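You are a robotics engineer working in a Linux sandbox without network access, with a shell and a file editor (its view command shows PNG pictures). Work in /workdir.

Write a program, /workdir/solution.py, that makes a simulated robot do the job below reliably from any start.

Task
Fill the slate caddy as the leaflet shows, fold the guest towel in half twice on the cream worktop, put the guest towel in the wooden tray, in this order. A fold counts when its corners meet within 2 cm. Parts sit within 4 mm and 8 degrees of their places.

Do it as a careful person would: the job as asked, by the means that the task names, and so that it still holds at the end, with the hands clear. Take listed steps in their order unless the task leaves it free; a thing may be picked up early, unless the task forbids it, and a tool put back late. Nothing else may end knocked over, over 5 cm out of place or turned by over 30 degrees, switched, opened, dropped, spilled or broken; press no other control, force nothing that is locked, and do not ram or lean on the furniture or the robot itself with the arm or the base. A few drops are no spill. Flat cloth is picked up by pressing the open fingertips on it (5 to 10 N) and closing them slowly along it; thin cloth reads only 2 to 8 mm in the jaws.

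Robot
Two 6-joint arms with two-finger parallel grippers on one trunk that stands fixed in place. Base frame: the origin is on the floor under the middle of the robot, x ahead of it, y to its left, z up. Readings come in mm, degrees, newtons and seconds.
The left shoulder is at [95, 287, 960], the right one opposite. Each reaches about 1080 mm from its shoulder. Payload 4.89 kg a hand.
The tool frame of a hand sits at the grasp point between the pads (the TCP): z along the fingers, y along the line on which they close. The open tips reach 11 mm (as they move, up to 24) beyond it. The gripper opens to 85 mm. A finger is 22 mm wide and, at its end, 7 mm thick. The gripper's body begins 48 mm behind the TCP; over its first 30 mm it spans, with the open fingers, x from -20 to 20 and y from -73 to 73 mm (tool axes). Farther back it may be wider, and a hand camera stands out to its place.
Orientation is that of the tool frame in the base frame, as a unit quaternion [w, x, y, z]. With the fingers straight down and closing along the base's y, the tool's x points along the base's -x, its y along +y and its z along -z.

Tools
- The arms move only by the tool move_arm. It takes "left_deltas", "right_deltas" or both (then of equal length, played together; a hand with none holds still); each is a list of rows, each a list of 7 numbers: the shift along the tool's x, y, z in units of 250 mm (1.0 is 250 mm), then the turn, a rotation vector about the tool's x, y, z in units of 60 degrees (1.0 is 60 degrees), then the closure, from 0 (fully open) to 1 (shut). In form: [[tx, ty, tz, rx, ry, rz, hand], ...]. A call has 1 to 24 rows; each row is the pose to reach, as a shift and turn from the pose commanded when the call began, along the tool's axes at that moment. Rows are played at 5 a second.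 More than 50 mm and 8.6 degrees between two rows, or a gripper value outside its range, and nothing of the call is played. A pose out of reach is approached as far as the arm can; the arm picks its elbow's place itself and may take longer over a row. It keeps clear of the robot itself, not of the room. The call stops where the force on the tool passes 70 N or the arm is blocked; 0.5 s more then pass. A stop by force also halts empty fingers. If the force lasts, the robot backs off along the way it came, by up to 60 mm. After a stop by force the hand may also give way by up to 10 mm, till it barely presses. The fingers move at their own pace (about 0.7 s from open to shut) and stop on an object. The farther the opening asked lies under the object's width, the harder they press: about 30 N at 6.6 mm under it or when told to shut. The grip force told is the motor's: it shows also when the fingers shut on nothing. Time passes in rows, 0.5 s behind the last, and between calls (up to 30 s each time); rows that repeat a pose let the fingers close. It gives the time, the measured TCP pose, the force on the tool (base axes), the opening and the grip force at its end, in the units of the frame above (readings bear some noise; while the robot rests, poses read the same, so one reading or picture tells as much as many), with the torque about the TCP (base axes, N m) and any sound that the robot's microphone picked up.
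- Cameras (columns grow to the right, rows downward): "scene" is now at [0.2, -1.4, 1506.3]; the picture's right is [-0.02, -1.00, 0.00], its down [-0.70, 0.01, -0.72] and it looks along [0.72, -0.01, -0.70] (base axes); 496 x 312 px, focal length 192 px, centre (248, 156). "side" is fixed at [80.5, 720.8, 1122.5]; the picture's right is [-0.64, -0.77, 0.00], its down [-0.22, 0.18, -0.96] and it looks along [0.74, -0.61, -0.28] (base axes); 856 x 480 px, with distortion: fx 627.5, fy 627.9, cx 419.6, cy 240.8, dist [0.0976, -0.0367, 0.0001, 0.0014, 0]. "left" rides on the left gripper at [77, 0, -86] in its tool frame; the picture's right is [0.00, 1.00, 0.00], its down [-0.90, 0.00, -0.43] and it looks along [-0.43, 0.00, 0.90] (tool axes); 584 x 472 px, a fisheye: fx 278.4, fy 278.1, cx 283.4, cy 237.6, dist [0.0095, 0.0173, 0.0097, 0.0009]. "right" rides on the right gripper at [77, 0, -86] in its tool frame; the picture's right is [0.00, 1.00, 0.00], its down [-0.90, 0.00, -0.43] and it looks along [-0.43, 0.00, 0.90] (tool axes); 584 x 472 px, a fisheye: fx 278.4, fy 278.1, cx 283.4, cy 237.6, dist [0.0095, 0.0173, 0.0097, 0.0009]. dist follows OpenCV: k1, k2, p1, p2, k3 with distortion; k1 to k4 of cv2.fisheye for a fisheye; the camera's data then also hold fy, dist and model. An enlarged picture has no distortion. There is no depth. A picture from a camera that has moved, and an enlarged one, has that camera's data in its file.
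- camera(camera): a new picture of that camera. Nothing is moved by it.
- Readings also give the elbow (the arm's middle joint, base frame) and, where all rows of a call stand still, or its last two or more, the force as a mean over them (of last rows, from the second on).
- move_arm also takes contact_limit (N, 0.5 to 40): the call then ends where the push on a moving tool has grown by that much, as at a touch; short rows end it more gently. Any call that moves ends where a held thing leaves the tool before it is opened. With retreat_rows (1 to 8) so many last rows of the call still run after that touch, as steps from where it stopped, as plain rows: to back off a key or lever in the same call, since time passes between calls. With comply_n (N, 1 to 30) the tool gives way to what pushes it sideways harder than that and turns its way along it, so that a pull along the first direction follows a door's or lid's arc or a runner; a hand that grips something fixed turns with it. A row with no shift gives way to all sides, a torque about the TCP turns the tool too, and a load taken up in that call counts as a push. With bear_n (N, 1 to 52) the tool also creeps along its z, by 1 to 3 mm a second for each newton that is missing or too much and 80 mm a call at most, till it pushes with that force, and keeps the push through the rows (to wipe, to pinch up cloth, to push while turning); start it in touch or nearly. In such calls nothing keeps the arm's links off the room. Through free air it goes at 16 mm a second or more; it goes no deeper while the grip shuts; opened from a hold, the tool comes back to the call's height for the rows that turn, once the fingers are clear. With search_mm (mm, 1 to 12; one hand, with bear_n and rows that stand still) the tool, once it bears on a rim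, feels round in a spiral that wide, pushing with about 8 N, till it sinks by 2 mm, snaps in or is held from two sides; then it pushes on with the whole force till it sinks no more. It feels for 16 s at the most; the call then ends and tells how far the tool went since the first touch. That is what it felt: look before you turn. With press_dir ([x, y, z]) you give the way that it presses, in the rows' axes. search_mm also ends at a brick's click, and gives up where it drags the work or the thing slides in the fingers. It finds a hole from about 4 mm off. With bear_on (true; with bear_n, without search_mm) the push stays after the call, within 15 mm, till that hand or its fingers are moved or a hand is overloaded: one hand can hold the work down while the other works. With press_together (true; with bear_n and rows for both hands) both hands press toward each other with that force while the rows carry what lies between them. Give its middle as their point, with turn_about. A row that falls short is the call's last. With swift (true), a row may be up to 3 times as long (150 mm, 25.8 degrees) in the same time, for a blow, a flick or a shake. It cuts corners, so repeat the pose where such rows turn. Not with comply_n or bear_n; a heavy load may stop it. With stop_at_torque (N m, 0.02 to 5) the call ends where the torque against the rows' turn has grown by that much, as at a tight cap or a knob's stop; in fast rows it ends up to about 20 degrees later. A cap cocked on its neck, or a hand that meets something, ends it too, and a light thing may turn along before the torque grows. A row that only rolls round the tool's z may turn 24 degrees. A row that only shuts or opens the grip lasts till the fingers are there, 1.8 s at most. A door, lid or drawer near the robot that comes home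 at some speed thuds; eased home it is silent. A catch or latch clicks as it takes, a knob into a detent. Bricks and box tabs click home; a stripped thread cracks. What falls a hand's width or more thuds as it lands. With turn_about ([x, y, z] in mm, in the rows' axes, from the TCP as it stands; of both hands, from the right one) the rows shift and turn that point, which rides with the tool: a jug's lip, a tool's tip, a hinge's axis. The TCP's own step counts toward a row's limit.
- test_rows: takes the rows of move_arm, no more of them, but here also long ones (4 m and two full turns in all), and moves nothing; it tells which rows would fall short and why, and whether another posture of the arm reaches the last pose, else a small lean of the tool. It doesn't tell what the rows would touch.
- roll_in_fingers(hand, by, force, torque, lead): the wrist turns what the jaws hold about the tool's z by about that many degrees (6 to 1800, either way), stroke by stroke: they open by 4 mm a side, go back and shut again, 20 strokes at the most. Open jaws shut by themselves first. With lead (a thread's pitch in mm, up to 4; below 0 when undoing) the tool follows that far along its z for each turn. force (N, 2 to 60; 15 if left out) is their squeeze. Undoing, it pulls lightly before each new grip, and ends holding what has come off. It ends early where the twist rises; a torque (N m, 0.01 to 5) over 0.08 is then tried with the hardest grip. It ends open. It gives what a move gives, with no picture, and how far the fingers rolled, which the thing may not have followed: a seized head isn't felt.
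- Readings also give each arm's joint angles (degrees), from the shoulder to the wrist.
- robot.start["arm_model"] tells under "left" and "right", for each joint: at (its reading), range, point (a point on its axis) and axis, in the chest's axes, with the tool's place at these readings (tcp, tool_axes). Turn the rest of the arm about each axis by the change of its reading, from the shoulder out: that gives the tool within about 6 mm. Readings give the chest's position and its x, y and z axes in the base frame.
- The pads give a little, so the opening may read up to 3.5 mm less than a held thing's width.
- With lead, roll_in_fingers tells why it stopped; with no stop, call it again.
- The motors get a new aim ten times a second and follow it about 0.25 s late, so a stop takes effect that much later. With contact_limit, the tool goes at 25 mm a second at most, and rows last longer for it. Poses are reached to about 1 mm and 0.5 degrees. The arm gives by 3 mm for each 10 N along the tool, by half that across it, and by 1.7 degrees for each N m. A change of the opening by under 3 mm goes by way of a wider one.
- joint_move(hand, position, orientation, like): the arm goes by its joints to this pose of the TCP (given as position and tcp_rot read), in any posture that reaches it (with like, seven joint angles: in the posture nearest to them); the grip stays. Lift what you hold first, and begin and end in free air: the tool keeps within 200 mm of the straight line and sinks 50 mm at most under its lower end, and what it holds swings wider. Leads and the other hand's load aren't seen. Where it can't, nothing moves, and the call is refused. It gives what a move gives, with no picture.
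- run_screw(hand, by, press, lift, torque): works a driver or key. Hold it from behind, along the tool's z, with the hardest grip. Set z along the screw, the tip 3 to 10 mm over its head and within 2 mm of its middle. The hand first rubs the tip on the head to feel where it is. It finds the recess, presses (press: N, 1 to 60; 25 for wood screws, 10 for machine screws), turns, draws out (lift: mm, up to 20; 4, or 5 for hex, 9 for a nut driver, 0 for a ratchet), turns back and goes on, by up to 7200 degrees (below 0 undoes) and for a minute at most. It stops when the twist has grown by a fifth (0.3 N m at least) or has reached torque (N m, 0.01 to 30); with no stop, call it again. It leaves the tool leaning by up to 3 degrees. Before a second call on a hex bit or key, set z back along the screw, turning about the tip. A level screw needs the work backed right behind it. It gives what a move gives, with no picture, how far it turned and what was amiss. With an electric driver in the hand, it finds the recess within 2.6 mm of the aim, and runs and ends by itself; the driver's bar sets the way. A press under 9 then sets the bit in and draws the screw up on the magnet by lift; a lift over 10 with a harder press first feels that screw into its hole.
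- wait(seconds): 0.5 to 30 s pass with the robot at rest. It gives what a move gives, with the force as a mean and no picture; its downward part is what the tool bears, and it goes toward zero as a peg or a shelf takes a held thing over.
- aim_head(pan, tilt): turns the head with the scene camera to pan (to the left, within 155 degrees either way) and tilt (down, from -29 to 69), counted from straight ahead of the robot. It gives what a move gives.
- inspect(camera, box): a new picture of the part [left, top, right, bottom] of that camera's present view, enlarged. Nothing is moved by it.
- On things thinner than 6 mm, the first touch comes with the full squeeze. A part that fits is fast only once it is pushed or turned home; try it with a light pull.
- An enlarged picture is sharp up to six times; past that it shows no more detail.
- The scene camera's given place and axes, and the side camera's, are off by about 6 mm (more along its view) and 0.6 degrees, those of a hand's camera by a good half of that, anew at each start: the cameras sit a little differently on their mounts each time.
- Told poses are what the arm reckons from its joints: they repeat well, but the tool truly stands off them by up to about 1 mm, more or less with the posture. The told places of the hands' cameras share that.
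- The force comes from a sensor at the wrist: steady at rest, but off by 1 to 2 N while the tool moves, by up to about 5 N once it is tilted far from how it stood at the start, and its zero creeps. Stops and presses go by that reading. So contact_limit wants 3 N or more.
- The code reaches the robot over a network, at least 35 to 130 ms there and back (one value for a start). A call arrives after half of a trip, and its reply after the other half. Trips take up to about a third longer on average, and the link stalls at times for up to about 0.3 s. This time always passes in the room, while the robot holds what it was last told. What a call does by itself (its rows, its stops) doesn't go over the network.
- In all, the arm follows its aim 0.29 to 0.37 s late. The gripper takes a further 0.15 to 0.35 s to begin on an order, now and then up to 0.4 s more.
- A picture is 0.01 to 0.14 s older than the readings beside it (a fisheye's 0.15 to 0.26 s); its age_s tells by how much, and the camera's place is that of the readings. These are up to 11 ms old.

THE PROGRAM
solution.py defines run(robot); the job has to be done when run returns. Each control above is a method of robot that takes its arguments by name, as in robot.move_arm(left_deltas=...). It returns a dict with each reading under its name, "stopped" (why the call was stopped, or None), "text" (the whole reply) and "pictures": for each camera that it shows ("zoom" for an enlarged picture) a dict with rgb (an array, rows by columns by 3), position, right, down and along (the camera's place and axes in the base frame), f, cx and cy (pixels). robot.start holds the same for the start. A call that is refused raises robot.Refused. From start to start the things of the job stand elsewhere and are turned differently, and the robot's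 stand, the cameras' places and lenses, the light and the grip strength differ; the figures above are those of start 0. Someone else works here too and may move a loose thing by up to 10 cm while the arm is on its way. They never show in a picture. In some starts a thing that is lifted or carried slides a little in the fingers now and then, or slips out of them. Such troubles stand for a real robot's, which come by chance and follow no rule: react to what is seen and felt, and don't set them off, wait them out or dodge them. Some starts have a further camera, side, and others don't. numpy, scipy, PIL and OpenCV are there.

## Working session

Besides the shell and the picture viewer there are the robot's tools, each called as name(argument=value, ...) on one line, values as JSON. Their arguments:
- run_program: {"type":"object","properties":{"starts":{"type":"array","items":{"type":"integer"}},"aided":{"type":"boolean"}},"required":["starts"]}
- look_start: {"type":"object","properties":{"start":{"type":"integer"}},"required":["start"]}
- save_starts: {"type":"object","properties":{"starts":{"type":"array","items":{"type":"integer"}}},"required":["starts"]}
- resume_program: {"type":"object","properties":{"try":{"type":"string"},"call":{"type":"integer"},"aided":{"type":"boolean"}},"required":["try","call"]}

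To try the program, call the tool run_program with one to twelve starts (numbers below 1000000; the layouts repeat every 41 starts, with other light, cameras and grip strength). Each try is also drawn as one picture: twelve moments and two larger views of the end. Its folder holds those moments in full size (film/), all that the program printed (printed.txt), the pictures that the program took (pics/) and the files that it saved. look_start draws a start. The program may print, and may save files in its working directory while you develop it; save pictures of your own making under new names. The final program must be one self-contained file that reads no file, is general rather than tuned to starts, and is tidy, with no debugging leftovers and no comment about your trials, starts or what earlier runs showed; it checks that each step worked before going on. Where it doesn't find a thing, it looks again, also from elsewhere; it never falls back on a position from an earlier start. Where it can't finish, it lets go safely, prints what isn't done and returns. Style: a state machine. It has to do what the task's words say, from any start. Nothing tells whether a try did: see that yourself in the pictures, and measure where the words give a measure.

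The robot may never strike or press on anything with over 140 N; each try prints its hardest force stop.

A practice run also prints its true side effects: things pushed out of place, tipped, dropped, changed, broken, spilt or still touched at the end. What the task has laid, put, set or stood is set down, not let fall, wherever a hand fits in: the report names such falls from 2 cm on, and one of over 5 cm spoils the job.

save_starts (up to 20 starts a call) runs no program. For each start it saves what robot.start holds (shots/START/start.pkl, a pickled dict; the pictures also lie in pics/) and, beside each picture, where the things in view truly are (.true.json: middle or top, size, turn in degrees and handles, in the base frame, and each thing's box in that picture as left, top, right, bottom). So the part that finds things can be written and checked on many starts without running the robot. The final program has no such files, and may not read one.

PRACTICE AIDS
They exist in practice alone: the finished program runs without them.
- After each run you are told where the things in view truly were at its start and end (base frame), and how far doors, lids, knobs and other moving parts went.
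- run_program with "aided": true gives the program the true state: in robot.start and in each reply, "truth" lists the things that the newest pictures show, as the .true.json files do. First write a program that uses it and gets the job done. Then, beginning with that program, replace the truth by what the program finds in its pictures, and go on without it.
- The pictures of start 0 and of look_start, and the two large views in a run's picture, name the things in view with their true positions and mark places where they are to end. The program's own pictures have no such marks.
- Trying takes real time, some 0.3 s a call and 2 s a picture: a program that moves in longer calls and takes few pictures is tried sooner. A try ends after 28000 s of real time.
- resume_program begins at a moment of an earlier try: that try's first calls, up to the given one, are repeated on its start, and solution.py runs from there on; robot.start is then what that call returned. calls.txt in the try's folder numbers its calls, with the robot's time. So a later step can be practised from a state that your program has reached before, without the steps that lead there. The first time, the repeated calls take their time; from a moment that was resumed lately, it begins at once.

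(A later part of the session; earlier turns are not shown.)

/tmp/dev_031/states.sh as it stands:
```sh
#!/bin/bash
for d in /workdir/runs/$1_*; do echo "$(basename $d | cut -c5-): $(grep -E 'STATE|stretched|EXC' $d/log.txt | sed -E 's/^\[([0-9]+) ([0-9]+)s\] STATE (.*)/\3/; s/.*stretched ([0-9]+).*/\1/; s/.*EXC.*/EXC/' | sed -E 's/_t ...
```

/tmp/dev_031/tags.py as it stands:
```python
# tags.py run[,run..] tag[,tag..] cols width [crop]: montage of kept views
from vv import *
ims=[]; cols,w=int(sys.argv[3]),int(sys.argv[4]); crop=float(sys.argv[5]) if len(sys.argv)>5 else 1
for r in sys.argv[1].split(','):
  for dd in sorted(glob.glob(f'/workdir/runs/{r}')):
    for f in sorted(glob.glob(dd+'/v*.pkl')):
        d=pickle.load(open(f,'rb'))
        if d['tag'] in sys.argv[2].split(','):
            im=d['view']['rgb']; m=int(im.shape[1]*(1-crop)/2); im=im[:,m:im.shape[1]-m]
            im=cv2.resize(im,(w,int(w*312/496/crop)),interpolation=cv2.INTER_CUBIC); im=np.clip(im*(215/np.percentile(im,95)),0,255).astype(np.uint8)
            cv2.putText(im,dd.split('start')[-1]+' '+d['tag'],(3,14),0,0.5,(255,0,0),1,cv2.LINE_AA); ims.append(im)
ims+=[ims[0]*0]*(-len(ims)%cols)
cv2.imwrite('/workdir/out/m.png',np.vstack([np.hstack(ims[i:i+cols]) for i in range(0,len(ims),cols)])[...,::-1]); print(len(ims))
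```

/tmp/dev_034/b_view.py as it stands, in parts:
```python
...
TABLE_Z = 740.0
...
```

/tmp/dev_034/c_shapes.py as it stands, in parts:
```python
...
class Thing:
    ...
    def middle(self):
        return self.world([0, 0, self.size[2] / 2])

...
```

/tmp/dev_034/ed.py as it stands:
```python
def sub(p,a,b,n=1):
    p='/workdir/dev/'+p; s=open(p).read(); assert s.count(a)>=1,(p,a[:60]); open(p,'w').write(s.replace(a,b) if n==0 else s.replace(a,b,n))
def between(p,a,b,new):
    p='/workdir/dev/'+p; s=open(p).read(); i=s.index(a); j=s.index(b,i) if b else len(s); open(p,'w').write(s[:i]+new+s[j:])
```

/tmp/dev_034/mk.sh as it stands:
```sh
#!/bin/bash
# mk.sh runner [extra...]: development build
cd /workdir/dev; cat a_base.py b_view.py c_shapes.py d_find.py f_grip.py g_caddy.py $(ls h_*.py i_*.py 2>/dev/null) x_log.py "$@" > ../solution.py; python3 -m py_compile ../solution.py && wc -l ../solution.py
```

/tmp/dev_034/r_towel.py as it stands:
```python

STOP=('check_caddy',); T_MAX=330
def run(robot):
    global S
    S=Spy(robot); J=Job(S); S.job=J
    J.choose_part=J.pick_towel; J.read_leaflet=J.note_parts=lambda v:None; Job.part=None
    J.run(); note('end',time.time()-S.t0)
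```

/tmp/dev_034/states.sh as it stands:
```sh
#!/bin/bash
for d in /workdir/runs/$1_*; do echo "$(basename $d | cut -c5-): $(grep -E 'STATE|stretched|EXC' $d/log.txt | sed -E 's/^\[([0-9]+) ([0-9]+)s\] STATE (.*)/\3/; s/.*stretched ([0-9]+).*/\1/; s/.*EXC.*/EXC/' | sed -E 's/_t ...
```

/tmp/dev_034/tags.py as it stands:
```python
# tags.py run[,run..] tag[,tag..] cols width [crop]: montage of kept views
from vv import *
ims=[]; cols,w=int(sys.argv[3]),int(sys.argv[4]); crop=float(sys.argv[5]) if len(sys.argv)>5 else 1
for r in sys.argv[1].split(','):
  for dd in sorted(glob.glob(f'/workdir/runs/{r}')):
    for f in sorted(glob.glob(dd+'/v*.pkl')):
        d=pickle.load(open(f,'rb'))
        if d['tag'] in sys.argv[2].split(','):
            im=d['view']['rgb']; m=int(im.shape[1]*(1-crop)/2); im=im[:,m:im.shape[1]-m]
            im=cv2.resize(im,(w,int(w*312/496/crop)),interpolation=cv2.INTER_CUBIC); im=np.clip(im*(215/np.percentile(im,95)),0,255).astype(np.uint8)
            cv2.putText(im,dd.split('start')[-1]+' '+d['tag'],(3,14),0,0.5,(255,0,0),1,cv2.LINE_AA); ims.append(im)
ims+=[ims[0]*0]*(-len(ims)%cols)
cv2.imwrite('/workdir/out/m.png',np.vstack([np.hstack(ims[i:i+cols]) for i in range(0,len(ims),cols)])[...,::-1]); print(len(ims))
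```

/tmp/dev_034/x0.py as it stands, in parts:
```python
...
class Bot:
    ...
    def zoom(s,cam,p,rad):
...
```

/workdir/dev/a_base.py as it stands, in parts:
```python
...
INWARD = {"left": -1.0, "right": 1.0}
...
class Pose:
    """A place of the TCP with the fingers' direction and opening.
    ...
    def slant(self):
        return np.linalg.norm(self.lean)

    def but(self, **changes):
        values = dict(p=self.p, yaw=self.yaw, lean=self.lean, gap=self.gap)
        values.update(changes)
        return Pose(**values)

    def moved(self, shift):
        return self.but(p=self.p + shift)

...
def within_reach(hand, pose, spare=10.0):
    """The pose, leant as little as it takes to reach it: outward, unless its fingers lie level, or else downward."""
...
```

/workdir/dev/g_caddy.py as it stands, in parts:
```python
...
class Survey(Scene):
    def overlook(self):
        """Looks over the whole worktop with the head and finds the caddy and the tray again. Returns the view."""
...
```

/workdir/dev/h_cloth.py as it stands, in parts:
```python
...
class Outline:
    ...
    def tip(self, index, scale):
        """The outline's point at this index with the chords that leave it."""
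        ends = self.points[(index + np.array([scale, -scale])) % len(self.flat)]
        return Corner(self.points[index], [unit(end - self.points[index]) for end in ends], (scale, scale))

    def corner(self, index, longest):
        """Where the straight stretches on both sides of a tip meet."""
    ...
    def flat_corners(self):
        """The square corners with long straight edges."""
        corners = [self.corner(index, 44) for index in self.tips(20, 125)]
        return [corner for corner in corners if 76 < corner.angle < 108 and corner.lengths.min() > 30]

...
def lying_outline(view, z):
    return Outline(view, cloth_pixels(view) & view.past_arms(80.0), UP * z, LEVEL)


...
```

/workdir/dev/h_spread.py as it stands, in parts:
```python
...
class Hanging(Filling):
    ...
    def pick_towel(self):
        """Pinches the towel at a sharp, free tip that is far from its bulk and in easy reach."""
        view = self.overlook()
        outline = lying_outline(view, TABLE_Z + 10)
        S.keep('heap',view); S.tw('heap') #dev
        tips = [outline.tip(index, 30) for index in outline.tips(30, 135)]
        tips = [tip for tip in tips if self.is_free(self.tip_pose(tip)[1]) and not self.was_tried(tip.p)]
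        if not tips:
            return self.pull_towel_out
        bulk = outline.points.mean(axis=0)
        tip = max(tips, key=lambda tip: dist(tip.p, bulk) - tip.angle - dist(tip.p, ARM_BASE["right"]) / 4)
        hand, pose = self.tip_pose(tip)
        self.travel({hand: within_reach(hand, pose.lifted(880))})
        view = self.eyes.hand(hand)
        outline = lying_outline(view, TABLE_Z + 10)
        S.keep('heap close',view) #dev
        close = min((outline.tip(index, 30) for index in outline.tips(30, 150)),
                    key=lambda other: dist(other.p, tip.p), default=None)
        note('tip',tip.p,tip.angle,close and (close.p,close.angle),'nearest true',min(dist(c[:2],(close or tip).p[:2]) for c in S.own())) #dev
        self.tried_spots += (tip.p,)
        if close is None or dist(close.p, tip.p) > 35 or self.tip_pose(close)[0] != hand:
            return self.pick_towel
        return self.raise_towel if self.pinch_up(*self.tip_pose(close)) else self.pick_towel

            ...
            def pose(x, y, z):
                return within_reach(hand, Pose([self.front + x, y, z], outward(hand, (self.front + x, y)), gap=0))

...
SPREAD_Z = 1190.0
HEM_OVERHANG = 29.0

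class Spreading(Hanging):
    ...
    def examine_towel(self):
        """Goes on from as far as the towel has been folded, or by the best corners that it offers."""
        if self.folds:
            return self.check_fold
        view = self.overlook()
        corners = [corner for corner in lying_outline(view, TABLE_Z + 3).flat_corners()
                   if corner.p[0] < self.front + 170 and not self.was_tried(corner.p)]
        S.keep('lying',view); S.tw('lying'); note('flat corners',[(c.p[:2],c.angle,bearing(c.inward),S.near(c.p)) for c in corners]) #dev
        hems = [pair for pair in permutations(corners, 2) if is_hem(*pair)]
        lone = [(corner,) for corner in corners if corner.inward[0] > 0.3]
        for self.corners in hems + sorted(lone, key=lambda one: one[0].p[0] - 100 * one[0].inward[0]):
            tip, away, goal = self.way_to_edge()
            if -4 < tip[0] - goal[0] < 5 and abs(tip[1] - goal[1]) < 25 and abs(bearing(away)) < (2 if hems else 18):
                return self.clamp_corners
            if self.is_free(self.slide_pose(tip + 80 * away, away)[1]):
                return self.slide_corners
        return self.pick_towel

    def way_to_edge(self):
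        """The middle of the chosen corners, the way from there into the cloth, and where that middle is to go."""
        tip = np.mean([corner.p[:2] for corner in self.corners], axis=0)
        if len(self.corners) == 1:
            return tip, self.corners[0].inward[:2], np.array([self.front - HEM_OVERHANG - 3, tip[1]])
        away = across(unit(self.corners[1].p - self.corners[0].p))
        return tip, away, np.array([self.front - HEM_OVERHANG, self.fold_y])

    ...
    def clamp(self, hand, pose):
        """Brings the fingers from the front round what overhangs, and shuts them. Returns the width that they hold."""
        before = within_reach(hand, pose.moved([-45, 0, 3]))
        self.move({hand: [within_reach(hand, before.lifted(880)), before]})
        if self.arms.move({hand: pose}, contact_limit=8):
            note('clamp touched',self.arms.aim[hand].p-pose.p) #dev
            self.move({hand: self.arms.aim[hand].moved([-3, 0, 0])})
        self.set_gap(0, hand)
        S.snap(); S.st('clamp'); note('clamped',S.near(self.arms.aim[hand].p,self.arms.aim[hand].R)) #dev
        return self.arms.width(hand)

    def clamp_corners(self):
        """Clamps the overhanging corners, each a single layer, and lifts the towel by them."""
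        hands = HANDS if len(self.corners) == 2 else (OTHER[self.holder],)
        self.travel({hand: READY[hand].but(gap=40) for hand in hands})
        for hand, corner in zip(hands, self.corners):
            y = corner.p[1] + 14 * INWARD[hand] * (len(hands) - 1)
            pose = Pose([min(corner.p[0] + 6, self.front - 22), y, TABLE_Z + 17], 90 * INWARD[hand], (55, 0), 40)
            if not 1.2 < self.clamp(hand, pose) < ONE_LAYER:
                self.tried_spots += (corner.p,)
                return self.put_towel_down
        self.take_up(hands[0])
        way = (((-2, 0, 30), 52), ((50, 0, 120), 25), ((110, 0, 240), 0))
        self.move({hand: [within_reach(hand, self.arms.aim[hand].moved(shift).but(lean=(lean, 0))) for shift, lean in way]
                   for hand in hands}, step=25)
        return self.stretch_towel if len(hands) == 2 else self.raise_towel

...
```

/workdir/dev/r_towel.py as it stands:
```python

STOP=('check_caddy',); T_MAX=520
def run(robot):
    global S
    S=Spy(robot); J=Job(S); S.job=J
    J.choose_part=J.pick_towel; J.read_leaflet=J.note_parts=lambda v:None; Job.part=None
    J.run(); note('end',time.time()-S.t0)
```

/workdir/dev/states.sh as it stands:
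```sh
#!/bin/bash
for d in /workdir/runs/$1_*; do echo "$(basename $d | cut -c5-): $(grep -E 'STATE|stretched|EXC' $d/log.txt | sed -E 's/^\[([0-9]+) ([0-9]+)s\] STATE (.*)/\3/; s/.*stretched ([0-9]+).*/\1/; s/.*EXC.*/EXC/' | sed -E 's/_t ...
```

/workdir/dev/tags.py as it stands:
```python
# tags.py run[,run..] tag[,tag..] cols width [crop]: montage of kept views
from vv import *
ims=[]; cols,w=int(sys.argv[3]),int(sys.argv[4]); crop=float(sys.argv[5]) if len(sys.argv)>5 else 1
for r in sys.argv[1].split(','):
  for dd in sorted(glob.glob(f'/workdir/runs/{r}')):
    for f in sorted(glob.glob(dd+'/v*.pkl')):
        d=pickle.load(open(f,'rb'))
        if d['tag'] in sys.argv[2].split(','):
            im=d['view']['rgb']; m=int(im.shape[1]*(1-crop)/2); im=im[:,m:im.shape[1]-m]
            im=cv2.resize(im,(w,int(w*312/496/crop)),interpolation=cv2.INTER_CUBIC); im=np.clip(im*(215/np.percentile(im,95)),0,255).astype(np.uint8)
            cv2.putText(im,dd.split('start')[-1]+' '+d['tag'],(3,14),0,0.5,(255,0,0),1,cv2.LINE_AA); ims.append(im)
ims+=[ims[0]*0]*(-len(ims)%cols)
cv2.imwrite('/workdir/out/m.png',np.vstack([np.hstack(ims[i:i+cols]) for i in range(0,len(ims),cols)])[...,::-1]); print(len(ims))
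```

```bash
cd /workdir/dev; python3 - <<'E'
from ed import *
sub('a_base.py',"        return np.linalg.norm(self.lean)\n","        return float(np.linalg.norm(self.lean))\n")
E
./mk.sh r_towel.py; python3 -m pyflakes ../solution.py 2>&1 | head
```

```text
2502 ../solution.py
python3.13: No module named pyflakes
```

run_program(starts=[18,20], aided=true)

```text
start 18: the program ran to its end; ended at 541 s after 326 calls; force stops 0; side effects: hk towel is still touched; picture: runs/037_start18/film.png
truly, at the start (base frame, mm): slate caddy middle [791.0, 136.0, 753.0], turned 79.0 degrees; mini shampoo middle [795.0, 412.0, 780.0], turned -44.0 degrees; mini conditioner middle [961.0, 276.0, 780.0], turned 162.0 degrees; mini lotion middle [668.0, 376.0, 780.0], turned -26.0 degrees; mini shower gel middle [879.0, 234.0, 780.0], turned 123.0 degrees; guest soap middle [872.0, 316.0, 770.0], turned -121.0 degrees; dental kit middle [667.0, 279.0, 782.0], turned -18.0 degrees; guest towel middle [728.0, -157.0, 762.0], its own corners [[787.0, -92.0, 743.0], [674.0, -168.0, 743.0], [632.0, -246.0, 750.0], [816.0, -139.0, 743.0]], 26% lying open; cream worktop top [955.0, -100.0, 740.0], turned -90.0 degrees; towel tray top [770.0, -435.0, 746.0], turned -90.0 degrees
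truly, at the end (base frame, mm): slate caddy middle [791.0, 136.0, 753.0], turned 79.0 degrees; mini shampoo middle [795.0, 412.0, 780.0], turned -44.0 degrees; mini conditioner middle [961.0, 276.0, 780.0], turned 162.0 degrees; mini lotion middle [668.0, 376.0, 780.0], turned -26.0 degrees; mini shower gel middle [879.0, 234.0, 780.0], turned 123.0 degrees; guest soap middle [872.0, 316.0, 770.0], turned -121.0 degrees; dental kit middle [667.0, 279.0, 782.0], turned -18.0 degrees; guest towel middle [848.0, -175.0, 750.0], its own corners [[885.0, -34.0, 748.0], [693.0, -48.0, 743.0], [704.0, -324.0, 743.0], [853.0, -255.0, 780.0]], 60% lying open; cream worktop top [955.0, -100.0, 740.0], turned -90.0 degrees; towel tray top [770.0, -435.0, 746.0], turned -90.0 degrees; leaflet middle [1069.0, 7.0, 873.0], turned -84.0 degrees; wooden tray middle [770.0, -435.0, 751.0], turned -90.0 degrees

start 20: the program ran to its end; ended at 553 s after 319 calls; force stops 0; side effects: hk towel is still touched; picture: runs/037_start20/film.png
truly, at the start (base frame, mm): slate caddy middle [813.0, 189.0, 753.0], turned -92.0 degrees; mini shampoo middle [940.0, 330.0, 780.0], turned -19.0 degrees; mini conditioner middle [828.0, 268.0, 780.0], turned -120.0 degrees; mini lotion middle [793.0, 385.0, 780.0], turned 164.0 degrees; mini shower gel middle [736.0, 344.0, 780.0], turned -173.0 degrees; guest soap middle [847.0, 109.0, 770.0], turned -35.0 degrees; dental kit middle [668.0, 328.0, 782.0], turned -141.0 degrees; guest towel middle [769.0, -98.0, 762.0], its own corners [[766.0, -7.0, 743.0], [733.0, -140.0, 743.0], [760.0, -237.0, 764.0], [829.0, -25.0, 744.0]], 26% lying open; cream worktop top [955.0, -100.0, 740.0], turned -90.0 degrees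; towel tray top [770.0, -435.0, 746.0], turned -90.0 degrees
truly, at the end (base frame, mm): slate caddy middle [813.0, 189.0, 753.0], turned -92.0 degrees; mini shampoo middle [940.0, 330.0, 780.0], turned -19.0 degrees; mini conditioner middle [828.0, 268.0, 780.0], turned -120.0 degrees; mini lotion middle [793.0, 385.0, 780.0], turned 164.0 degrees; mini shower gel middle [736.0, 344.0, 780.0], turned -173.0 degrees; guest soap middle [847.0, 109.0, 770.0], turned -35.0 degrees; dental kit middle [668.0, 328.0, 782.0], turned -141.0 degrees; guest towel middle [806.0, -185.0, 746.0], its own corners [[609.0, -63.0, 747.0], [922.0, -40.0, 759.0], [926.0, -301.0, 794.0], [632.0, -337.0, 743.0]], 77% lying open; cream worktop top [955.0, -100.0, 740.0], turned -90.0 degrees; towel tray top [770.0, -435.0, 746.0], turned -90.0 degrees; leaflet middle [1100.0, 45.0, 873.0], turned -83.0 degrees; wooden tray middle [770.0, -435.0, 751.0], turned -90.0 degrees
```

```bash
cd /workdir; dev/states.sh 037; grep -vE "look yaw|  flap|part |cal |coarse|track caddy" runs/037_start18/log.txt | cut -c1-230 | head -120
```

```text
start18:  pick seek take untwist 258 examine slide_corners examine pick seek take seek take drop examine slide_corners examine slide_corners examine pick pick pick seek take untwist 224 239 examine slide_corners examine pick seek take untwist 218 201 267 252 253 examine 
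start20:  pick seek take untwist 211 192 180 189 183 examine slide_corners examine pick seek take untwist 207 183 260 examine slide_corners examine pick seek take seek take drop examine slide_corners examine pick seek take untwist 256 245 211 191 238 examine 
[0 0s] STATE survey
[6 5s] STATE calibrate_hands
[18 24s] front 593.8
[18 24s] STATE calibrate_head
[22 29s] STATE pick_towel
[26 32s]     towel heap [[787 -92 743] [674 -168 743] [632 -246 750] [816 -139 743]] open 0.26 top 803.0
[28 36s] tip [632.6 -249.1 750.0] 75.7 [[631.2 -247.3 750.0] 82.5] nearest true 1.59
[31 44s] pinch l [300, 740, 1060] F[0.0, 0.0, -0.3] w85.3 r [645, -248, 763] F[-1.8, -0.5, 7.6] w3.9
[32 45s] STATE raise_towel
[33 48s] STATE seek_flap
[42 60s] STATE take_flap
[46 68s] TAKE way -105.0 w 2.90 corner in tool c1[8 0 4]
[46 68s] STATE untwist_towel
[49 78s] stretched 258 l [654, -51, 1190] F[-0.1, -2.0, -0.4] w2.9 r [654, -307, 1190] F[-0.3, 1.9, -0.8] w3.1
[51 80s]     towel spread [[644 -44 770] [653 -25 1186] [654 -292 1179] [678 -303 806]] open 0.08 top 1195.0
[51 80s] true ears [c1[9 0 4] c2[8 0 11]]
[51 80s] widths 90.0 [251.3 254.0 256.4 254.2 258.2 263.2 262.9]
[55 92s] STATE examine_towel
[60 100s]     towel lying [[610 -50 743] [932 -43 755] [875 -311 772] [646 -321 743]] open 0.73 top 780.0
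[60 100s] flat corners [[[608.4 -50.2] 88.9 -38.8 c0[2 0 0]] [[644.9 -323.0] 95.5 51.7 c3[1 2 0]]]
[60 100s] STATE slide_corners
[63 110s] slid l [300, 741, 1061] F[-0.2, 0.3, 0.1] w49.7 r [642, -158, 754] F[1.1, -1.2, 5.7] w85.5
[64 111s] STATE examine_towel
[68 116s]     towel lying [[571 -21 726] [886 -57 755] [791 -313 770] [576 -296 721]] open 0.70 top 780.0
[68 116s] flat corners []
[68 116s] STATE pick_towel
[72 118s]     towel heap [[571 -21 726] [886 -57 755] [791 -313 770] [576 -296 721]] open 0.70 top 780.0
[74 124s] tip [871.9 -298.4 750.0] 62.8 [[856.3 -300.0 750.0] 73.9] nearest true 66.6
[77 131s] pinch l [300, 740, 1060] F[-0.2, 0.4, 0.0] w49.7 r [845, -292, 768] F[-1.2, 1.5, 5.9] w6.8
[78 132s] STATE raise_towel
[79 136s] STATE seek_flap
[96 155s] STATE take_flap
[100 164s] TAKE way -105.0 w 4.70 corner in tool c3[-3 18 30]
[102 172s] STATE seek_flap
[141 214s] STATE take_flap
[145 220s] TAKE way -55.0 w 4.40 corner in tool c3[1 12 28]
[146 222s] STATE drop_towel
[151 234s] drop length 490.0 true 385.9
[154 245s] STATE examine_towel
[159 251s]     towel lying [[695 -224 743] [747 -81 743] [738 -95 776] [912 -112 743]] open 0.34 top 823.0
[159 251s] flat corners [[[733.0 23.6] 92.0 -44.9 c1[14 -105 0]] [[694.0 -225.6] 86.0 35.1 c0[1 2 0]]]
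[159 251s] STATE slide_corners
[162 262s] slid l [300, 740, 1059] F[-0.4, -0.5, -0.5] w46.3 r [639, -226, 755] F[1.9, 1.4, 5.6] w85.3
[163 263s] STATE examine_towel
[167 268s]     towel lying [[569 -238 739] [691 -127 743] [676 -138 774] [826 -231 743]] open 0.36 top 823.0
[167 268s] flat corners [[[713.5 -25.6] 91.2 -62.2 c1[-23 -101 0]]]
[167 268s] STATE slide_corners
[170 279s] slid l [300, 740, 1061] F[-0.4, 0.2, 0.4] w46.3 r [641, -24, 768] F[1.4, -0.8, 5.3] w85.5
[171 280s] STATE examine_towel
[175 286s]     towel lying [[586 -244 743] [630 -85 743] [611 -99 758] [793 -95 743]] open 0.36 top 799.0
[175 286s] flat corners []
[175 286s] STATE pick_towel
[179 288s]     towel heap [[586 -244 743] [630 -85 743] [611 -99 758] [793 -95 743]] open 0.36 top 799.0
[181 293s] tip [665.7 45.9 750.0] 134.7 [[622.7 59.1 750.0] 125.9] nearest true 144.3
[181 293s] STATE pick_towel
[185 298s]     towel heap [[586 -244 743] [630 -85 743] [611 -99 758] [793 -95 743]] open 0.36 top 799.0
[187 303s] tip [702.2 -214.3 750.0] 119.9 [[586.3 -242.5 750.0] 95.9] nearest true 1.55
[187 303s] STATE pick_towel
[191 308s]     towel heap [[586 -244 743] [630 -85 743] [611 -99 758] [793 -95 743]] open 0.36 top 799.0
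[193 313s] tip [784.6 -94.3 750.0] 105.7 [[787.8 -95.6 750.0] 101.4] nearest true 5.27
[196 321s] pinch l [300, 740, 1060] F[-0.2, 0.0, -0.4] w46.3 r [774, -97, 766] F[0.8, 0.0, 6.5] w4.4
[197 322s] STATE raise_towel
[198 325s] STATE seek_flap
[213 343s] STATE take_flap
[217 348s] TAKE way -105.0 w 2.90 corner in tool c0[9 0 4]
[217 348s] STATE untwist_towel
[220 356s] stretched 224 l [653, -51, 1190] F[-0.1, -2.6, -0.5] w2.9 r [654, -273, 1190] F[-0.6, 2.9, 0.3] w3.9
[222 357s]     towel spread [[653 -42 1186] [658 -50 774] [611 -320 789] [654 -246 1170]] open 0.09 top 1190.0
[222 357s] true ears [c0[9 0 4] c3[-22 0 20]]
[222 357s] widths 90.0 [242.7 243.3 247.6 257.4 266.1 272.3 280.6]
[226 367s] stretched 239 l [654, -50, 1190] F[0.1, -2.3, -0.1] w2.9 r [654, -287, 1190] F[-0.7, 3.1, -0.8] w3.6
[228 369s]     towel spread [[654 -35 1185] [658 -44 774] [669 -317 787] [634 -269 1170]] open 0.08 top 1189.0
[228 369s] true ears [c0[8 0 4] c3[-21 0 20]]
[228 369s] widths 180.0 [249.8 251.9 253.7 256.0 260.9 263.8 267.7]
[232 382s] STATE examine_towel
[237 390s]     towel lying [[879 -38 750] [615 -56 743] [639 -332 743] [857 -255 748]] open 0.80 top 775.0
[237 390s] flat corners [[[613.3 -56.2] 94.2 -39.5 c1[2 0 0]] [[637.4 -333.5] 88.6 52.8 c2[2 2 0]]]
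[237 390s] STATE slide_corners
[240 400s] slid l [300, 740, 1060] F[-0.3, -0.6, 0.1] w49.9 r [642, -158, 754] F[1.4, 0.1, 5.3] w85.5
[241 401s] STATE examine_towel
[245 406s]     towel lying [[828 -26 750] [573 -18 724] [573 -295 723] [789 -237 748]] open 0.78 top 775.0
[245 406s] flat corners []
[245 406s] STATE pick_towel
[249 408s]     towel heap [[828 -26 750] [573 -18 724] [573 -295 723] [789 -237 748]] open 0.78 top 775.0
[251 413s] tip [874.1 -297.2 750.0] 100.9 [[870.8 -298.3 750.0] 98.0] nearest true 102.2
[254 421s] pinch l [300, 740, 1060] F[-0.4, -0.2, 0.1] w49.9 r [863, -287, 766] F[-0.9, 0.7, 7.1] w3.9
[255 422s] STATE raise_towel
[256 426s] STATE seek_flap
[288 463s] STATE take_flap
[292 470s] TAKE way -20.0 w 3.10 corner in tool c0[20 -56 40]
[292 470s] STATE untwist_towel
[295 478s] stretched 218 l [654, -50, 1190] F[-0.5, -1.3, 0.0] w2.9 r [653, -268, 1190] F[0.1, 2.3, -1.1] w3.1
[297 480s]     towel spread [[642 -58 1089] [670 -55 845] [693 -156 894] [681 -308 1127]] open 0.10 top 1190.0
[297 480s] true ears [c0[-4 -12 101] c3[43 -26 63]]
[297 480s] widths 90.0 [248.9 228.4 210.0 195.5 179.9 160.0 110.5]
[301 487s] stretched 201 l [654, -50, 1191] F[-0.8, -3.0, -0.4] w2.9 r [654, -250, 1191] F[0.8, 2.8, -0.2] w3.1
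[303 489s]     towel spread [[638 -65 1090] [661 -64 844] [647 -133 900] [706 -251 1124]] open 0.09 top 1190.0
[303 489s] true ears [c0[-3 -16 100] c3[49 -19 66]]
[303 489s] widths 180.0 [213.6 206.9 201.6 186.4 171.2 146.9 124.0]
[308 505s] stretched 267 l [653, -50, 1190] F[-0.9, -2.1, -0.5] w2.9 r [653, -315, 1190] F[0.1, 3.0, -0.5] w2.9
[310 507s]     towel spread [[640 -26 1091] [664 -58 844] [690 -329 880] [648 -297 1119]] open 0.10 top 1191.0
[310 507s] true ears [c0[4 -14 99] c3[-8 -6 71]]
[310 507s] widths -90.0 [275.5 277.5 266.1 263.1 263.3 236.1 57.4]
[314 516s] stretched 252 l [655, -50, 1191] F[-0.4, -1.1, 0.2] w2.9 r [654, -301, 1190] F[-0.3, 2.7, 0.0] w2.9
[316 518s]     towel spread [[641 -35 1090] [669 -59 844] [668 -328 881] [605 -246 1152]] open 0.11 top 1191.0
[316 518s] true ears [c0[1 -13 99] c3[-35 -49 38]]
[316 518s] widths -180.0 [259.6 267.9 262.3 260.2 266.4 261.5 147.3]
[320 526s] stretched 253 l [654, -50, 1190] F[0.2, -1.7, -0.2] w2.9 r [653, -302, 1190] F[-0.5, 2.4, -0.7] w2.9
[322 528s]     towel spread [[641 -34 1090] [669 -58 845] [670 -327 881] [605 -244 1153]] open 0.11 top 1190.0
[322 528s] true ears [c0[1 -12 100] c3[-35 -52 36]]
[322 528s] widths -180.0 [262.2 268.1 261.9 260.7 266.1 256.2 141.0]
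[326 541s] STATE examine_towel
[326 541s] end 1230.8
```

```bash
cd /workdir; grep -E "lying|flat corners|widths|stretched|slid|true ears" runs/037_start20/log.txt | cut -c1-200; dev/py dev/tags.py '037_start*' lying 4 480
```

```text
[59 90s] stretched 211 l [657, -50, 1189] F[-0.2, -1.1, -0.8] w2.8 r [656, -260, 1191] F[0.3, 2.0, 0.1] w4.8
[61 92s] true ears [c1[9 0 6] c2[13 0 -6]]
[61 92s] widths 90.0 [179.1 118.8 109.9 82.9 93.2 97.9 74.9]
[64 98s] stretched 192 l [657, -54, 1190] F[-1.1, -2.6, -0.4] w2.8 r [656, -245, 1190] F[0.8, 3.9, 0.6] w5.3
[66 100s] true ears [c1[9 0 6] c2[10 0 -5]]
[66 100s] widths 180.0 [197.6 139.1 133.3 121.6 113.6 104.0 63.7]
[70 111s] stretched 180 l [656, -66, 1190] F[0.0, -0.6, -0.2] w2.8 r [656, -245, 1190] F[0.0, 2.8, 0.3] w3.9
[72 113s] true ears [c1[9 0 6] c2[2 0 -7]]
[72 113s] widths -90.0 [212.9 180.9 149.0 107.9 95.9 82.2 62.4]
[75 119s] stretched 189 l [656, -57, 1190] F[-0.4, -1.7, -0.1] w2.8 r [657, -244, 1190] F[0.2, 2.7, 0.1] w3.9
[77 121s] true ears [c1[9 0 6] c2[1 0 -7]]
[77 121s] widths -180.0 [214.1 207.0 176.0 115.7 94.1 78.3 58.5]
[81 134s] stretched 183 l [656, -62, 1190] F[-0.2, -0.7, -0.2] w2.8 r [656, -244, 1190] F[0.4, 1.9, 0.2] w3.7
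[83 136s] true ears [c1[9 0 5] c2[-5 1 -8]]
[83 136s] widths 180.0 [189.1 162.2 114.0 89.7 94.7 92.0 69.7]
[92 156s]     towel lying [[676 -39 743] [937 -90 755] [915 -293 750] [837 -135 754]] open 0.33 top 797.0
[92 156s] flat corners [[[676.5 -38.4] 83.6 -13.8 c0[0 -1 0]]]
[92 156s] STATE slide_corners
[95 167s] slid l [300, 740, 1061] F[-0.2, 0.4, 0.8] w50.4 r [642, -38, 756] F[2.4, -0.5, 6.0] w84.0
[100 174s]     towel lying [[566 -33 742] [838 -49 753] [832 -268 750] [741 -108 753]] open 0.34 top 797.0
[100 174s] flat corners []
[129 221s] stretched 207 l [657, -50, 1190] F[-0.4, -0.9, 0.3] w2.8 r [657, -255, 1190] F[0.1, 2.1, -0.4] w2.8
[131 223s] true ears [c1[8 0 2] c2[-13 0 13]]
[131 223s] widths 90.0 [237.2 230.3 221.3 207.6 197.3 202.4 180.8]
[134 229s] stretched 183 l [656, -63, 1190] F[-1.0, -1.2, -0.6] w2.8 r [656, -245, 1190] F[0.2, 2.3, -0.3] w2.3
[136 230s] true ears [c1[8 0 2] c2[-13 1 13]]
[136 230s] widths 180.0 [194.1 194.1 192.4 184.8 175.2 164.5 152.6]
[141 245s] stretched 260 l [656, -50, 1190] F[0.0, -1.6, -0.4] w2.8 r [656, -309, 1190] F[0.4, 2.4, -0.2] w2.3
[143 247s] true ears [c1[8 -1 2] c2[-14 -1 13]]
[143 247s] widths -90.0 [249.0 246.7 251.0 252.8 258.2 265.0 273.3]
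[152 267s]     towel lying [[619 -38 746] [843 -34 749] [880 -307 750] [643 -313 743]] open 0.78 top 759.0
[152 267s] flat corners [[[620.6 -36.4] 89.3 -40.8 c0[-2 -2 3]] [[644.5 -313.9] 93.8 50.0 c3[-1 1 0]]]
[152 267s] STATE slide_corners
[155 277s] slid l [301, 741, 1061] F[-0.1, 1.1, 0.6] w50.4 r [645, -158, 754] F[1.8, -1.5, 6.5] w85.6
[160 283s]     towel lying [[567 -21 729] [787 -35 749] [804 -308 750] [572 -298 726]] open 0.77 top 759.0
[160 283s] flat corners []
[227 401s]     towel lying [[702 -244 755] [785 -60 743] [727 6 750] [881 -131 744]] open 0.38 top 790.0
[227 401s] flat corners [[[712.1 -248.2] 83.6 51.7 c0[-10 4 12]]]
[227 401s] STATE slide_corners
[230 413s] slid l [300, 740, 1060] F[-0.6, 0.9, 0.3] w46.5 r [642, -249, 751] F[2.8, 2.0, 6.5] w86.0
[235 418s]     towel lying [[552 -256 747] [723 -147 743] [713 -45 751] [777 -259 743]] open 0.38 top 789.0
[235 418s] flat corners []
[289 494s] stretched 256 l [657, -50, 1190] F[0.4, 0.1, 0.3] w2.3 r [657, -304, 1190] F[-0.4, 1.4, -0.7] w7.1
[291 496s] true ears [c1[7 0 15] c2[15 0 14]]
[291 496s] widths 90.0 [222.8 213.3 205.7 193.6 178.6 166.7 155.0]
[295 505s] stretched 245 l [656, -50, 1190] F[0.4, -1.1, 0.0] w2.3 r [657, -293, 1190] F[0.2, 2.3, -0.7] w7.1
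[297 507s] true ears [c1[7 0 14] c2[16 -2 15]]
[297 507s] widths 180.0 [245.9 209.8 201.3 194.5 185.8 171.5 161.4]
[302 521s] stretched 211 l [656, -50, 1190] F[0.3, -1.0, 0.6] w2.3 r [656, -259, 1190] F[-0.5, 1.8, -0.5] w7.1
[304 523s] true ears [c1[6 0 15] c2[10 -1 16]]
[304 523s] widths -90.0 [236.1 217.3 204.0 204.3 199.2 193.1 187.0]
[307 528s] stretched 191 l [657, -55, 1190] F[0.3, -0.5, 0.3] w2.3 r [656, -244, 1190] F[-0.8, 2.3, -0.7] w6.4
[309 530s] true ears [c1[6 0 15] c2[8 -2 16]]
[309 530s] widths -180.0 [222.5 197.0 176.1 155.9 146.0 133.0 116.1]
[313 539s] stretched 238 l [656, -49, 1190] F[0.2, -0.6, 0.2] w2.3 r [656, -286, 1190] F[-0.4, 1.3, -0.4] w5.5
[315 541s] true ears [c1[7 0 15] c2[4 0 6]]
[315 541s] widths -90.0 [256.3 240.4 242.1 243.1 247.6 252.0 248.3]
16
```

View /workdir/out/m.png

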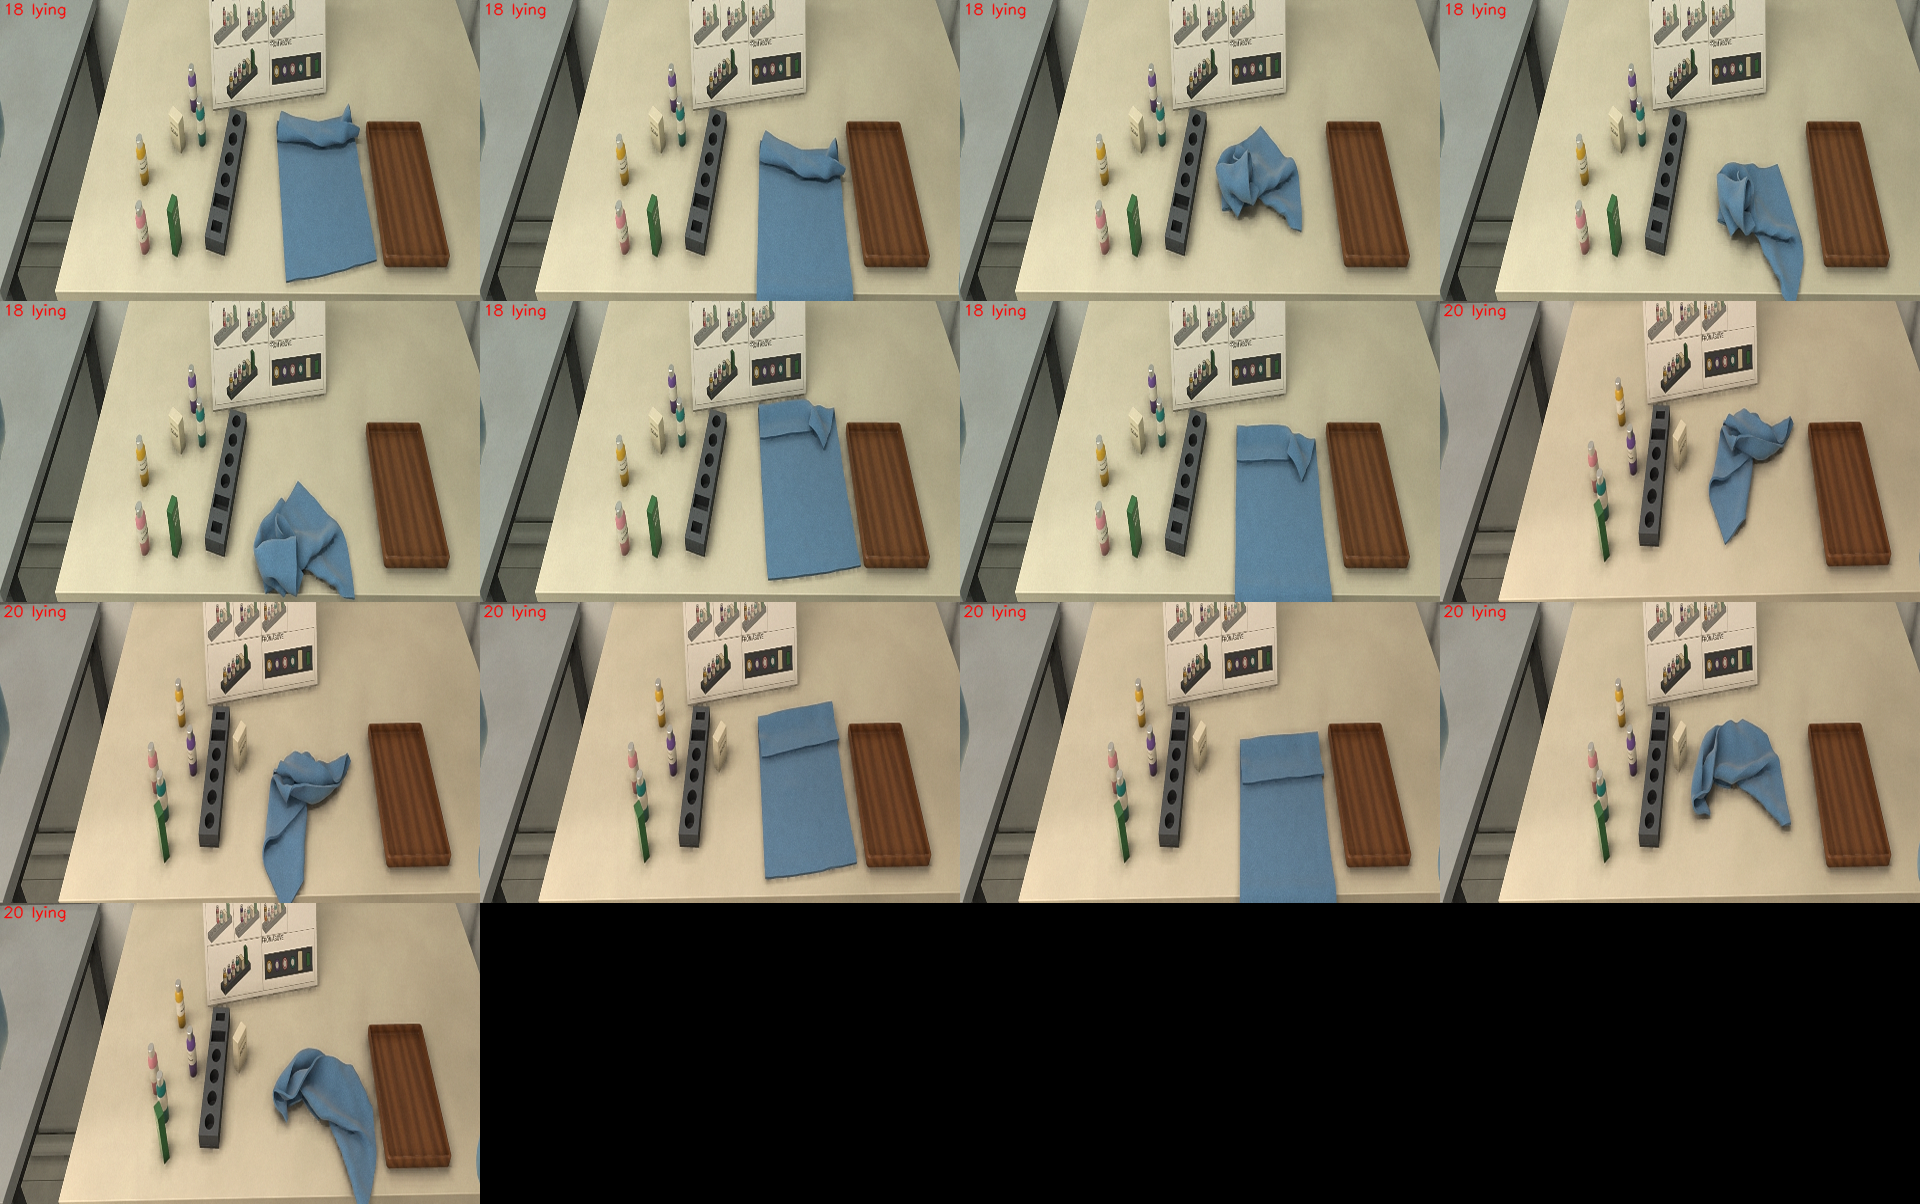

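```bash
cd /workdir/dev; python3 - <<'E'
from ed import *
sub('h_spread.py',"HEM_OVERHANG = 29.0","HEM_OVERHANG, CORNER_OVERHANG = 21.0, 30.0")
sub('h_spread.py','''        view = self.overlook()
        corners = [corner for corner in lying_outline(view, TABLE_Z + 3).flat_corners()''','''        middle = lying_outline(self.overlook(), TABLE_Z).points.mean(axis=0)
        view = self.eyes.zoom(np.array([self.front + 90, middle[1], TABLE_Z]), 620)
        corners = [corner for corner in lying_outline(view, TABLE_Z + 3).flat_corners()''')
sub('h_spread.py',"if -4 < tip[0] - goal[0] < 5 and","if -9 < tip[0] - goal[0] < 3 and")
sub('h_spread.py',"np.array([self.front - HEM_OVERHANG - 3, tip[1]])","np.array([self.front - CORNER_OVERHANG, tip[1]])")
sub('h_spread.py',"pose = Pose([min(corner.p[0] + 6, self.front - 22), y, TABLE_Z + 17], 90 * INWARD[hand], (55, 0), 40)",
 "pose = Pose([min(corner.p[0] + 6, self.front - 22), y, TABLE_Z + 16], 90 * INWARD[hand], (55, 0), 46)")
sub('h_spread.py',"READY[hand].but(gap=40) for hand in hands","READY[hand].but(gap=46) for hand in hands")
sub('h_spread.py',"before = within_reach(hand, pose.moved([-45, 0, 3]))","before = within_reach(hand, pose.moved([-40, 0, 0]))")
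E
./mk.sh r_towel.py; grep -n "" /workdir/runs/037_start18/calls.txt | sed -n 58,66p | cut -c1-150
```

```text
2503 ../solution.py
58:58 100.1 s inspect
59:59 100.1 s inspect
60:60 100.2 s inspect
61:61 105.1 s move_arm
62:62 107.8 s move_arm
63:63 110.0 s move_arm
64:64 111.2 s move_arm
65:65 116.1 s move_arm
66:66 116.2 s inspect
```

resume_program(try="037_start18", call=60, aided=true)

```text
start 18: the program ran to its end; ended at 527 s after 243 calls; force stops 0; side effects: none; picture: runs/038_start18/film.png
truly, at the start (base frame, mm): slate caddy middle [791.0, 136.0, 753.0], turned 79.0 degrees; mini shampoo middle [795.0, 412.0, 780.0], turned -44.0 degrees; mini conditioner middle [961.0, 276.0, 780.0], turned 162.0 degrees; mini lotion middle [668.0, 376.0, 780.0], turned -26.0 degrees; mini shower gel middle [879.0, 234.0, 780.0], turned 123.0 degrees; guest soap middle [872.0, 316.0, 770.0], turned -121.0 degrees; dental kit middle [667.0, 279.0, 782.0], turned -18.0 degrees; guest towel middle [728.0, -157.0, 762.0], its own corners [[787.0, -92.0, 743.0], [674.0, -168.0, 743.0], [632.0, -246.0, 750.0], [816.0, -139.0, 743.0]], 26% lying open; cream worktop top [955.0, -100.0, 740.0], turned -90.0 degrees; towel tray top [770.0, -435.0, 746.0], turned -90.0 degrees
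truly, at the end (base frame, mm): slate caddy middle [791.0, 136.0, 753.0], turned 79.0 degrees; mini shampoo middle [795.0, 412.0, 780.0], turned -44.0 degrees; mini conditioner middle [961.0, 276.0, 780.0], turned 162.0 degrees; mini lotion middle [668.0, 376.0, 780.0], turned -26.0 degrees; mini shower gel middle [879.0, 234.0, 780.0], turned 123.0 degrees; guest soap middle [872.0, 316.0, 770.0], turned -121.0 degrees; dental kit middle [667.0, 279.0, 782.0], turned -18.0 degrees; guest towel middle [753.0, -180.0, 752.0], its own corners [[701.0, -263.0, 743.0], [755.0, 8.0, 760.0], [826.0, -166.0, 753.0], [564.0, -257.0, 737.0]], 48% lying open; cream worktop top [955.0, -100.0, 740.0], turned -90.0 degrees; towel tray top [770.0, -435.0, 746.0], turned -90.0 degrees; wooden tray middle [770.0, -435.0, 751.0], turned -90.0 degrees
```

```bash
cd /workdir; dev/states.sh 038; grep -vE "look yaw|  flap|part |cal |coarse|track caddy" runs/038_start18/log.txt | cut -c1-200 | head -60
```

```text
start18: slide_corners examine clamp_corners put_down examine slide_corners examine slide_corners examine slide_corners examine slide_corners examine slide_corners examine clamp_corners seek drop examine slide_corners examine slide_corners examine slide_corners examine pick seek drop examine slide_corners examine 
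[61 101s] RESUME /workdir/runs/037_start18/snap_0060.pkl 1.40 slide_corners
[62 101s] STATE slide_corners
[65 111s] slid l [300, 741, 1061] F[-0.3, -0.3, 0.0] w49.7 r [650, -159, 753] F[2.2, 0.2, 6.6] w85.5
[66 112s] STATE examine_towel
[71 117s]     towel lying [[574 -22 734] [893 -55 755] [800 -312 770] [579 -298 734]] open 0.71 top 780.0
[71 117s] flat corners [[[564.6 -21.3] 88.0 -46.8 c0[9 -1 -9]] [[570.4 -296.8] 102.7 42.5 c3[9 -1 -9]]]
[71 117s] STATE clamp_corners
[76 130s] clamp l [571, -35, 755] F[0.8, 3.7, -0.6] w2.9 r [540, -300, 1060] F[-0.6, 0.4, -0.4] w46.8
[76 130s] clamped c0[7 0 9]
[80 138s] clamp l [571, -35, 755] F[1.4, 3.3, -1.7] w2.9 r [573, -283, 757] F[3.3, 0.8, 3.7] w3.9
[80 138s] clamped c3[-12 -1 22]
[80 138s] STATE put_towel_down
[84 155s] STATE examine_towel
[89 157s]     towel lying [[573 -25 743] [892 -54 756] [797 -311 773] [579 -280 726]] open 0.69 top 779.0
[89 157s] flat corners [[[571.4 -26.3] 103.2 -48.2 c0[2 1 0]]]
[89 157s] STATE slide_corners
[92 167s] slid l [301, 740, 1060] F[-0.5, -0.4, 0.1] w44.5 r [646, -23, 753] F[-1.0, -2.0, 5.6] w86.1
[93 168s] STATE examine_towel
[98 174s]     towel lying [[564 6 732] [870 0 756] [757 -249 772] [576 -180 717]] open 0.60 top 780.0
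[98 174s] flat corners [[[553.6 5.57] 84.9 -20.4 c0[10 0 -11]]]
[98 174s] STATE slide_corners
[101 184s] slid l [300, 740, 1059] F[-0.3, 0.2, -0.3] w44.5 r [646, 8, 753] F[-0.8, -1.8, 4.3] w86.1
[102 185s] STATE examine_towel
[108 191s]     towel lying [[572 21 744] [871 10 756] [745 -232 771] [585 -129 705]] open 0.58 top 781.0
[108 191s] flat corners [[[570.4 20.6] 90.1 -7.17 c0[2 0 1]]]
[108 191s] STATE slide_corners
[111 202s] slid l [642, 23, 754] F[0.4, -1.8, 4.0] w85.5 r [330, -660, 1060] F[0.4, 0.8, 0.1] w85.3
[112 203s] STATE examine_towel
[118 209s]     towel lying [[567 30 730] [863 24 756] [744 -223 772] [586 -124 699]] open 0.58 top 783.0
[118 209s] flat corners [[[554.3 28.6] 78.1 -5.47 c0[13 1 -13]]]
[118 209s] STATE slide_corners
[121 220s] slid l [647, 31, 754] F[-1.1, -1.8, 5.7] w85.5 r [329, -660, 1060] F[0.0, 0.2, 0.1] w85.3
[122 221s] STATE examine_towel
[128 228s]     towel lying [[574 33 741] [863 24 756] [742 -222 772] [586 -118 699]] open 0.57 top 785.0
[128 228s] flat corners [[[569.4 32.5] 83.4 -1.20 c0[5 0 -2]]]
[128 228s] STATE slide_corners
[131 238s] slid l [641, 34, 758] F[0.6, 0.7, 3.4] w85.3 r [330, -660, 1060] F[-0.5, 0.3, -0.6] w85.3
[132 239s] STATE examine_towel
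[138 245s]     towel lying [[568 41 741] [863 24 756] [742 -222 771] [583 -118 698]] open 0.58 top 779.0
[138 245s] flat corners [[[563.8 40.4] 85.6 -10.2 c0[4 1 -2]]]
[138 245s] STATE clamp_corners
[143 258s] clamp l [300, 740, 1060] F[0.0, -0.6, 0.2] w85.3 r [571, 40, 758] F[3.0, 0.9, 4.7] w2.9
[143 258s] clamped c0[-2 -1 3]
[144 261s] STATE raise_towel
[145 264s] STATE seek_flap
[187 321s] STATE drop_towel
[192 335s] drop length 490.0 true 519.7
[195 345s] STATE examine_towel
[201 352s]     towel lying [[732 -70 743] [766 -317 744] [631 -188 743] [805 -80 742]] open 0.37 top 784.0
[201 352s] flat corners [[[729.7 -70.1] 85.0 23.9 c0[2 0 0]] [[628.6 -187.9] 81.4 3.22 c2[2 0 0]]]
[201 352s] STATE slide_corners
[204 362s] slid l [300, 740, 1060] F[0.2, 0.2, -0.2] w46.3 r [642, -188, 754] F[1.8, 1.1, 6.2] w85.5
[205 363s] STATE examine_towel
[210 368s]     towel lying [[716 -54 743] [690 -324 743] [566 -187 734] [781 -91 742]] open 0.38 top 785.0
[210 368s] flat corners [[[714.3 -54.2] 80.6 6.42 c0[2 0 0]] [[690.0 -326.6] 93.7 68.6 c1[0 3 0]]]
[210 368s] STATE slide_corners
[213 380s] slid l [300, 740, 1060] F[0.3, 0.5, 0.4] w46.3 r [642, -55, 762] F[0.9, 0.8, 4.6] w86.3
[214 381s] STATE examine_towel
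[219 386s]     towel lying [[569 -92 718] [706 -322 745] [555 -243 702] [621 -98 742]] open 0.33 top 784.0
[219 386s] flat corners [[[561.7 -28.3] 84.0 -66.9 c0[7 -64 -25]] [[547.2 -91.9] 107.8 31.9 c0[22 0 -25]] [[524.4 -233.0] 89.8 17.3 c2[31 -10 -41]] [[708.4 -324.9] 95.9 91.8 c1[-2 3 2]]]
```

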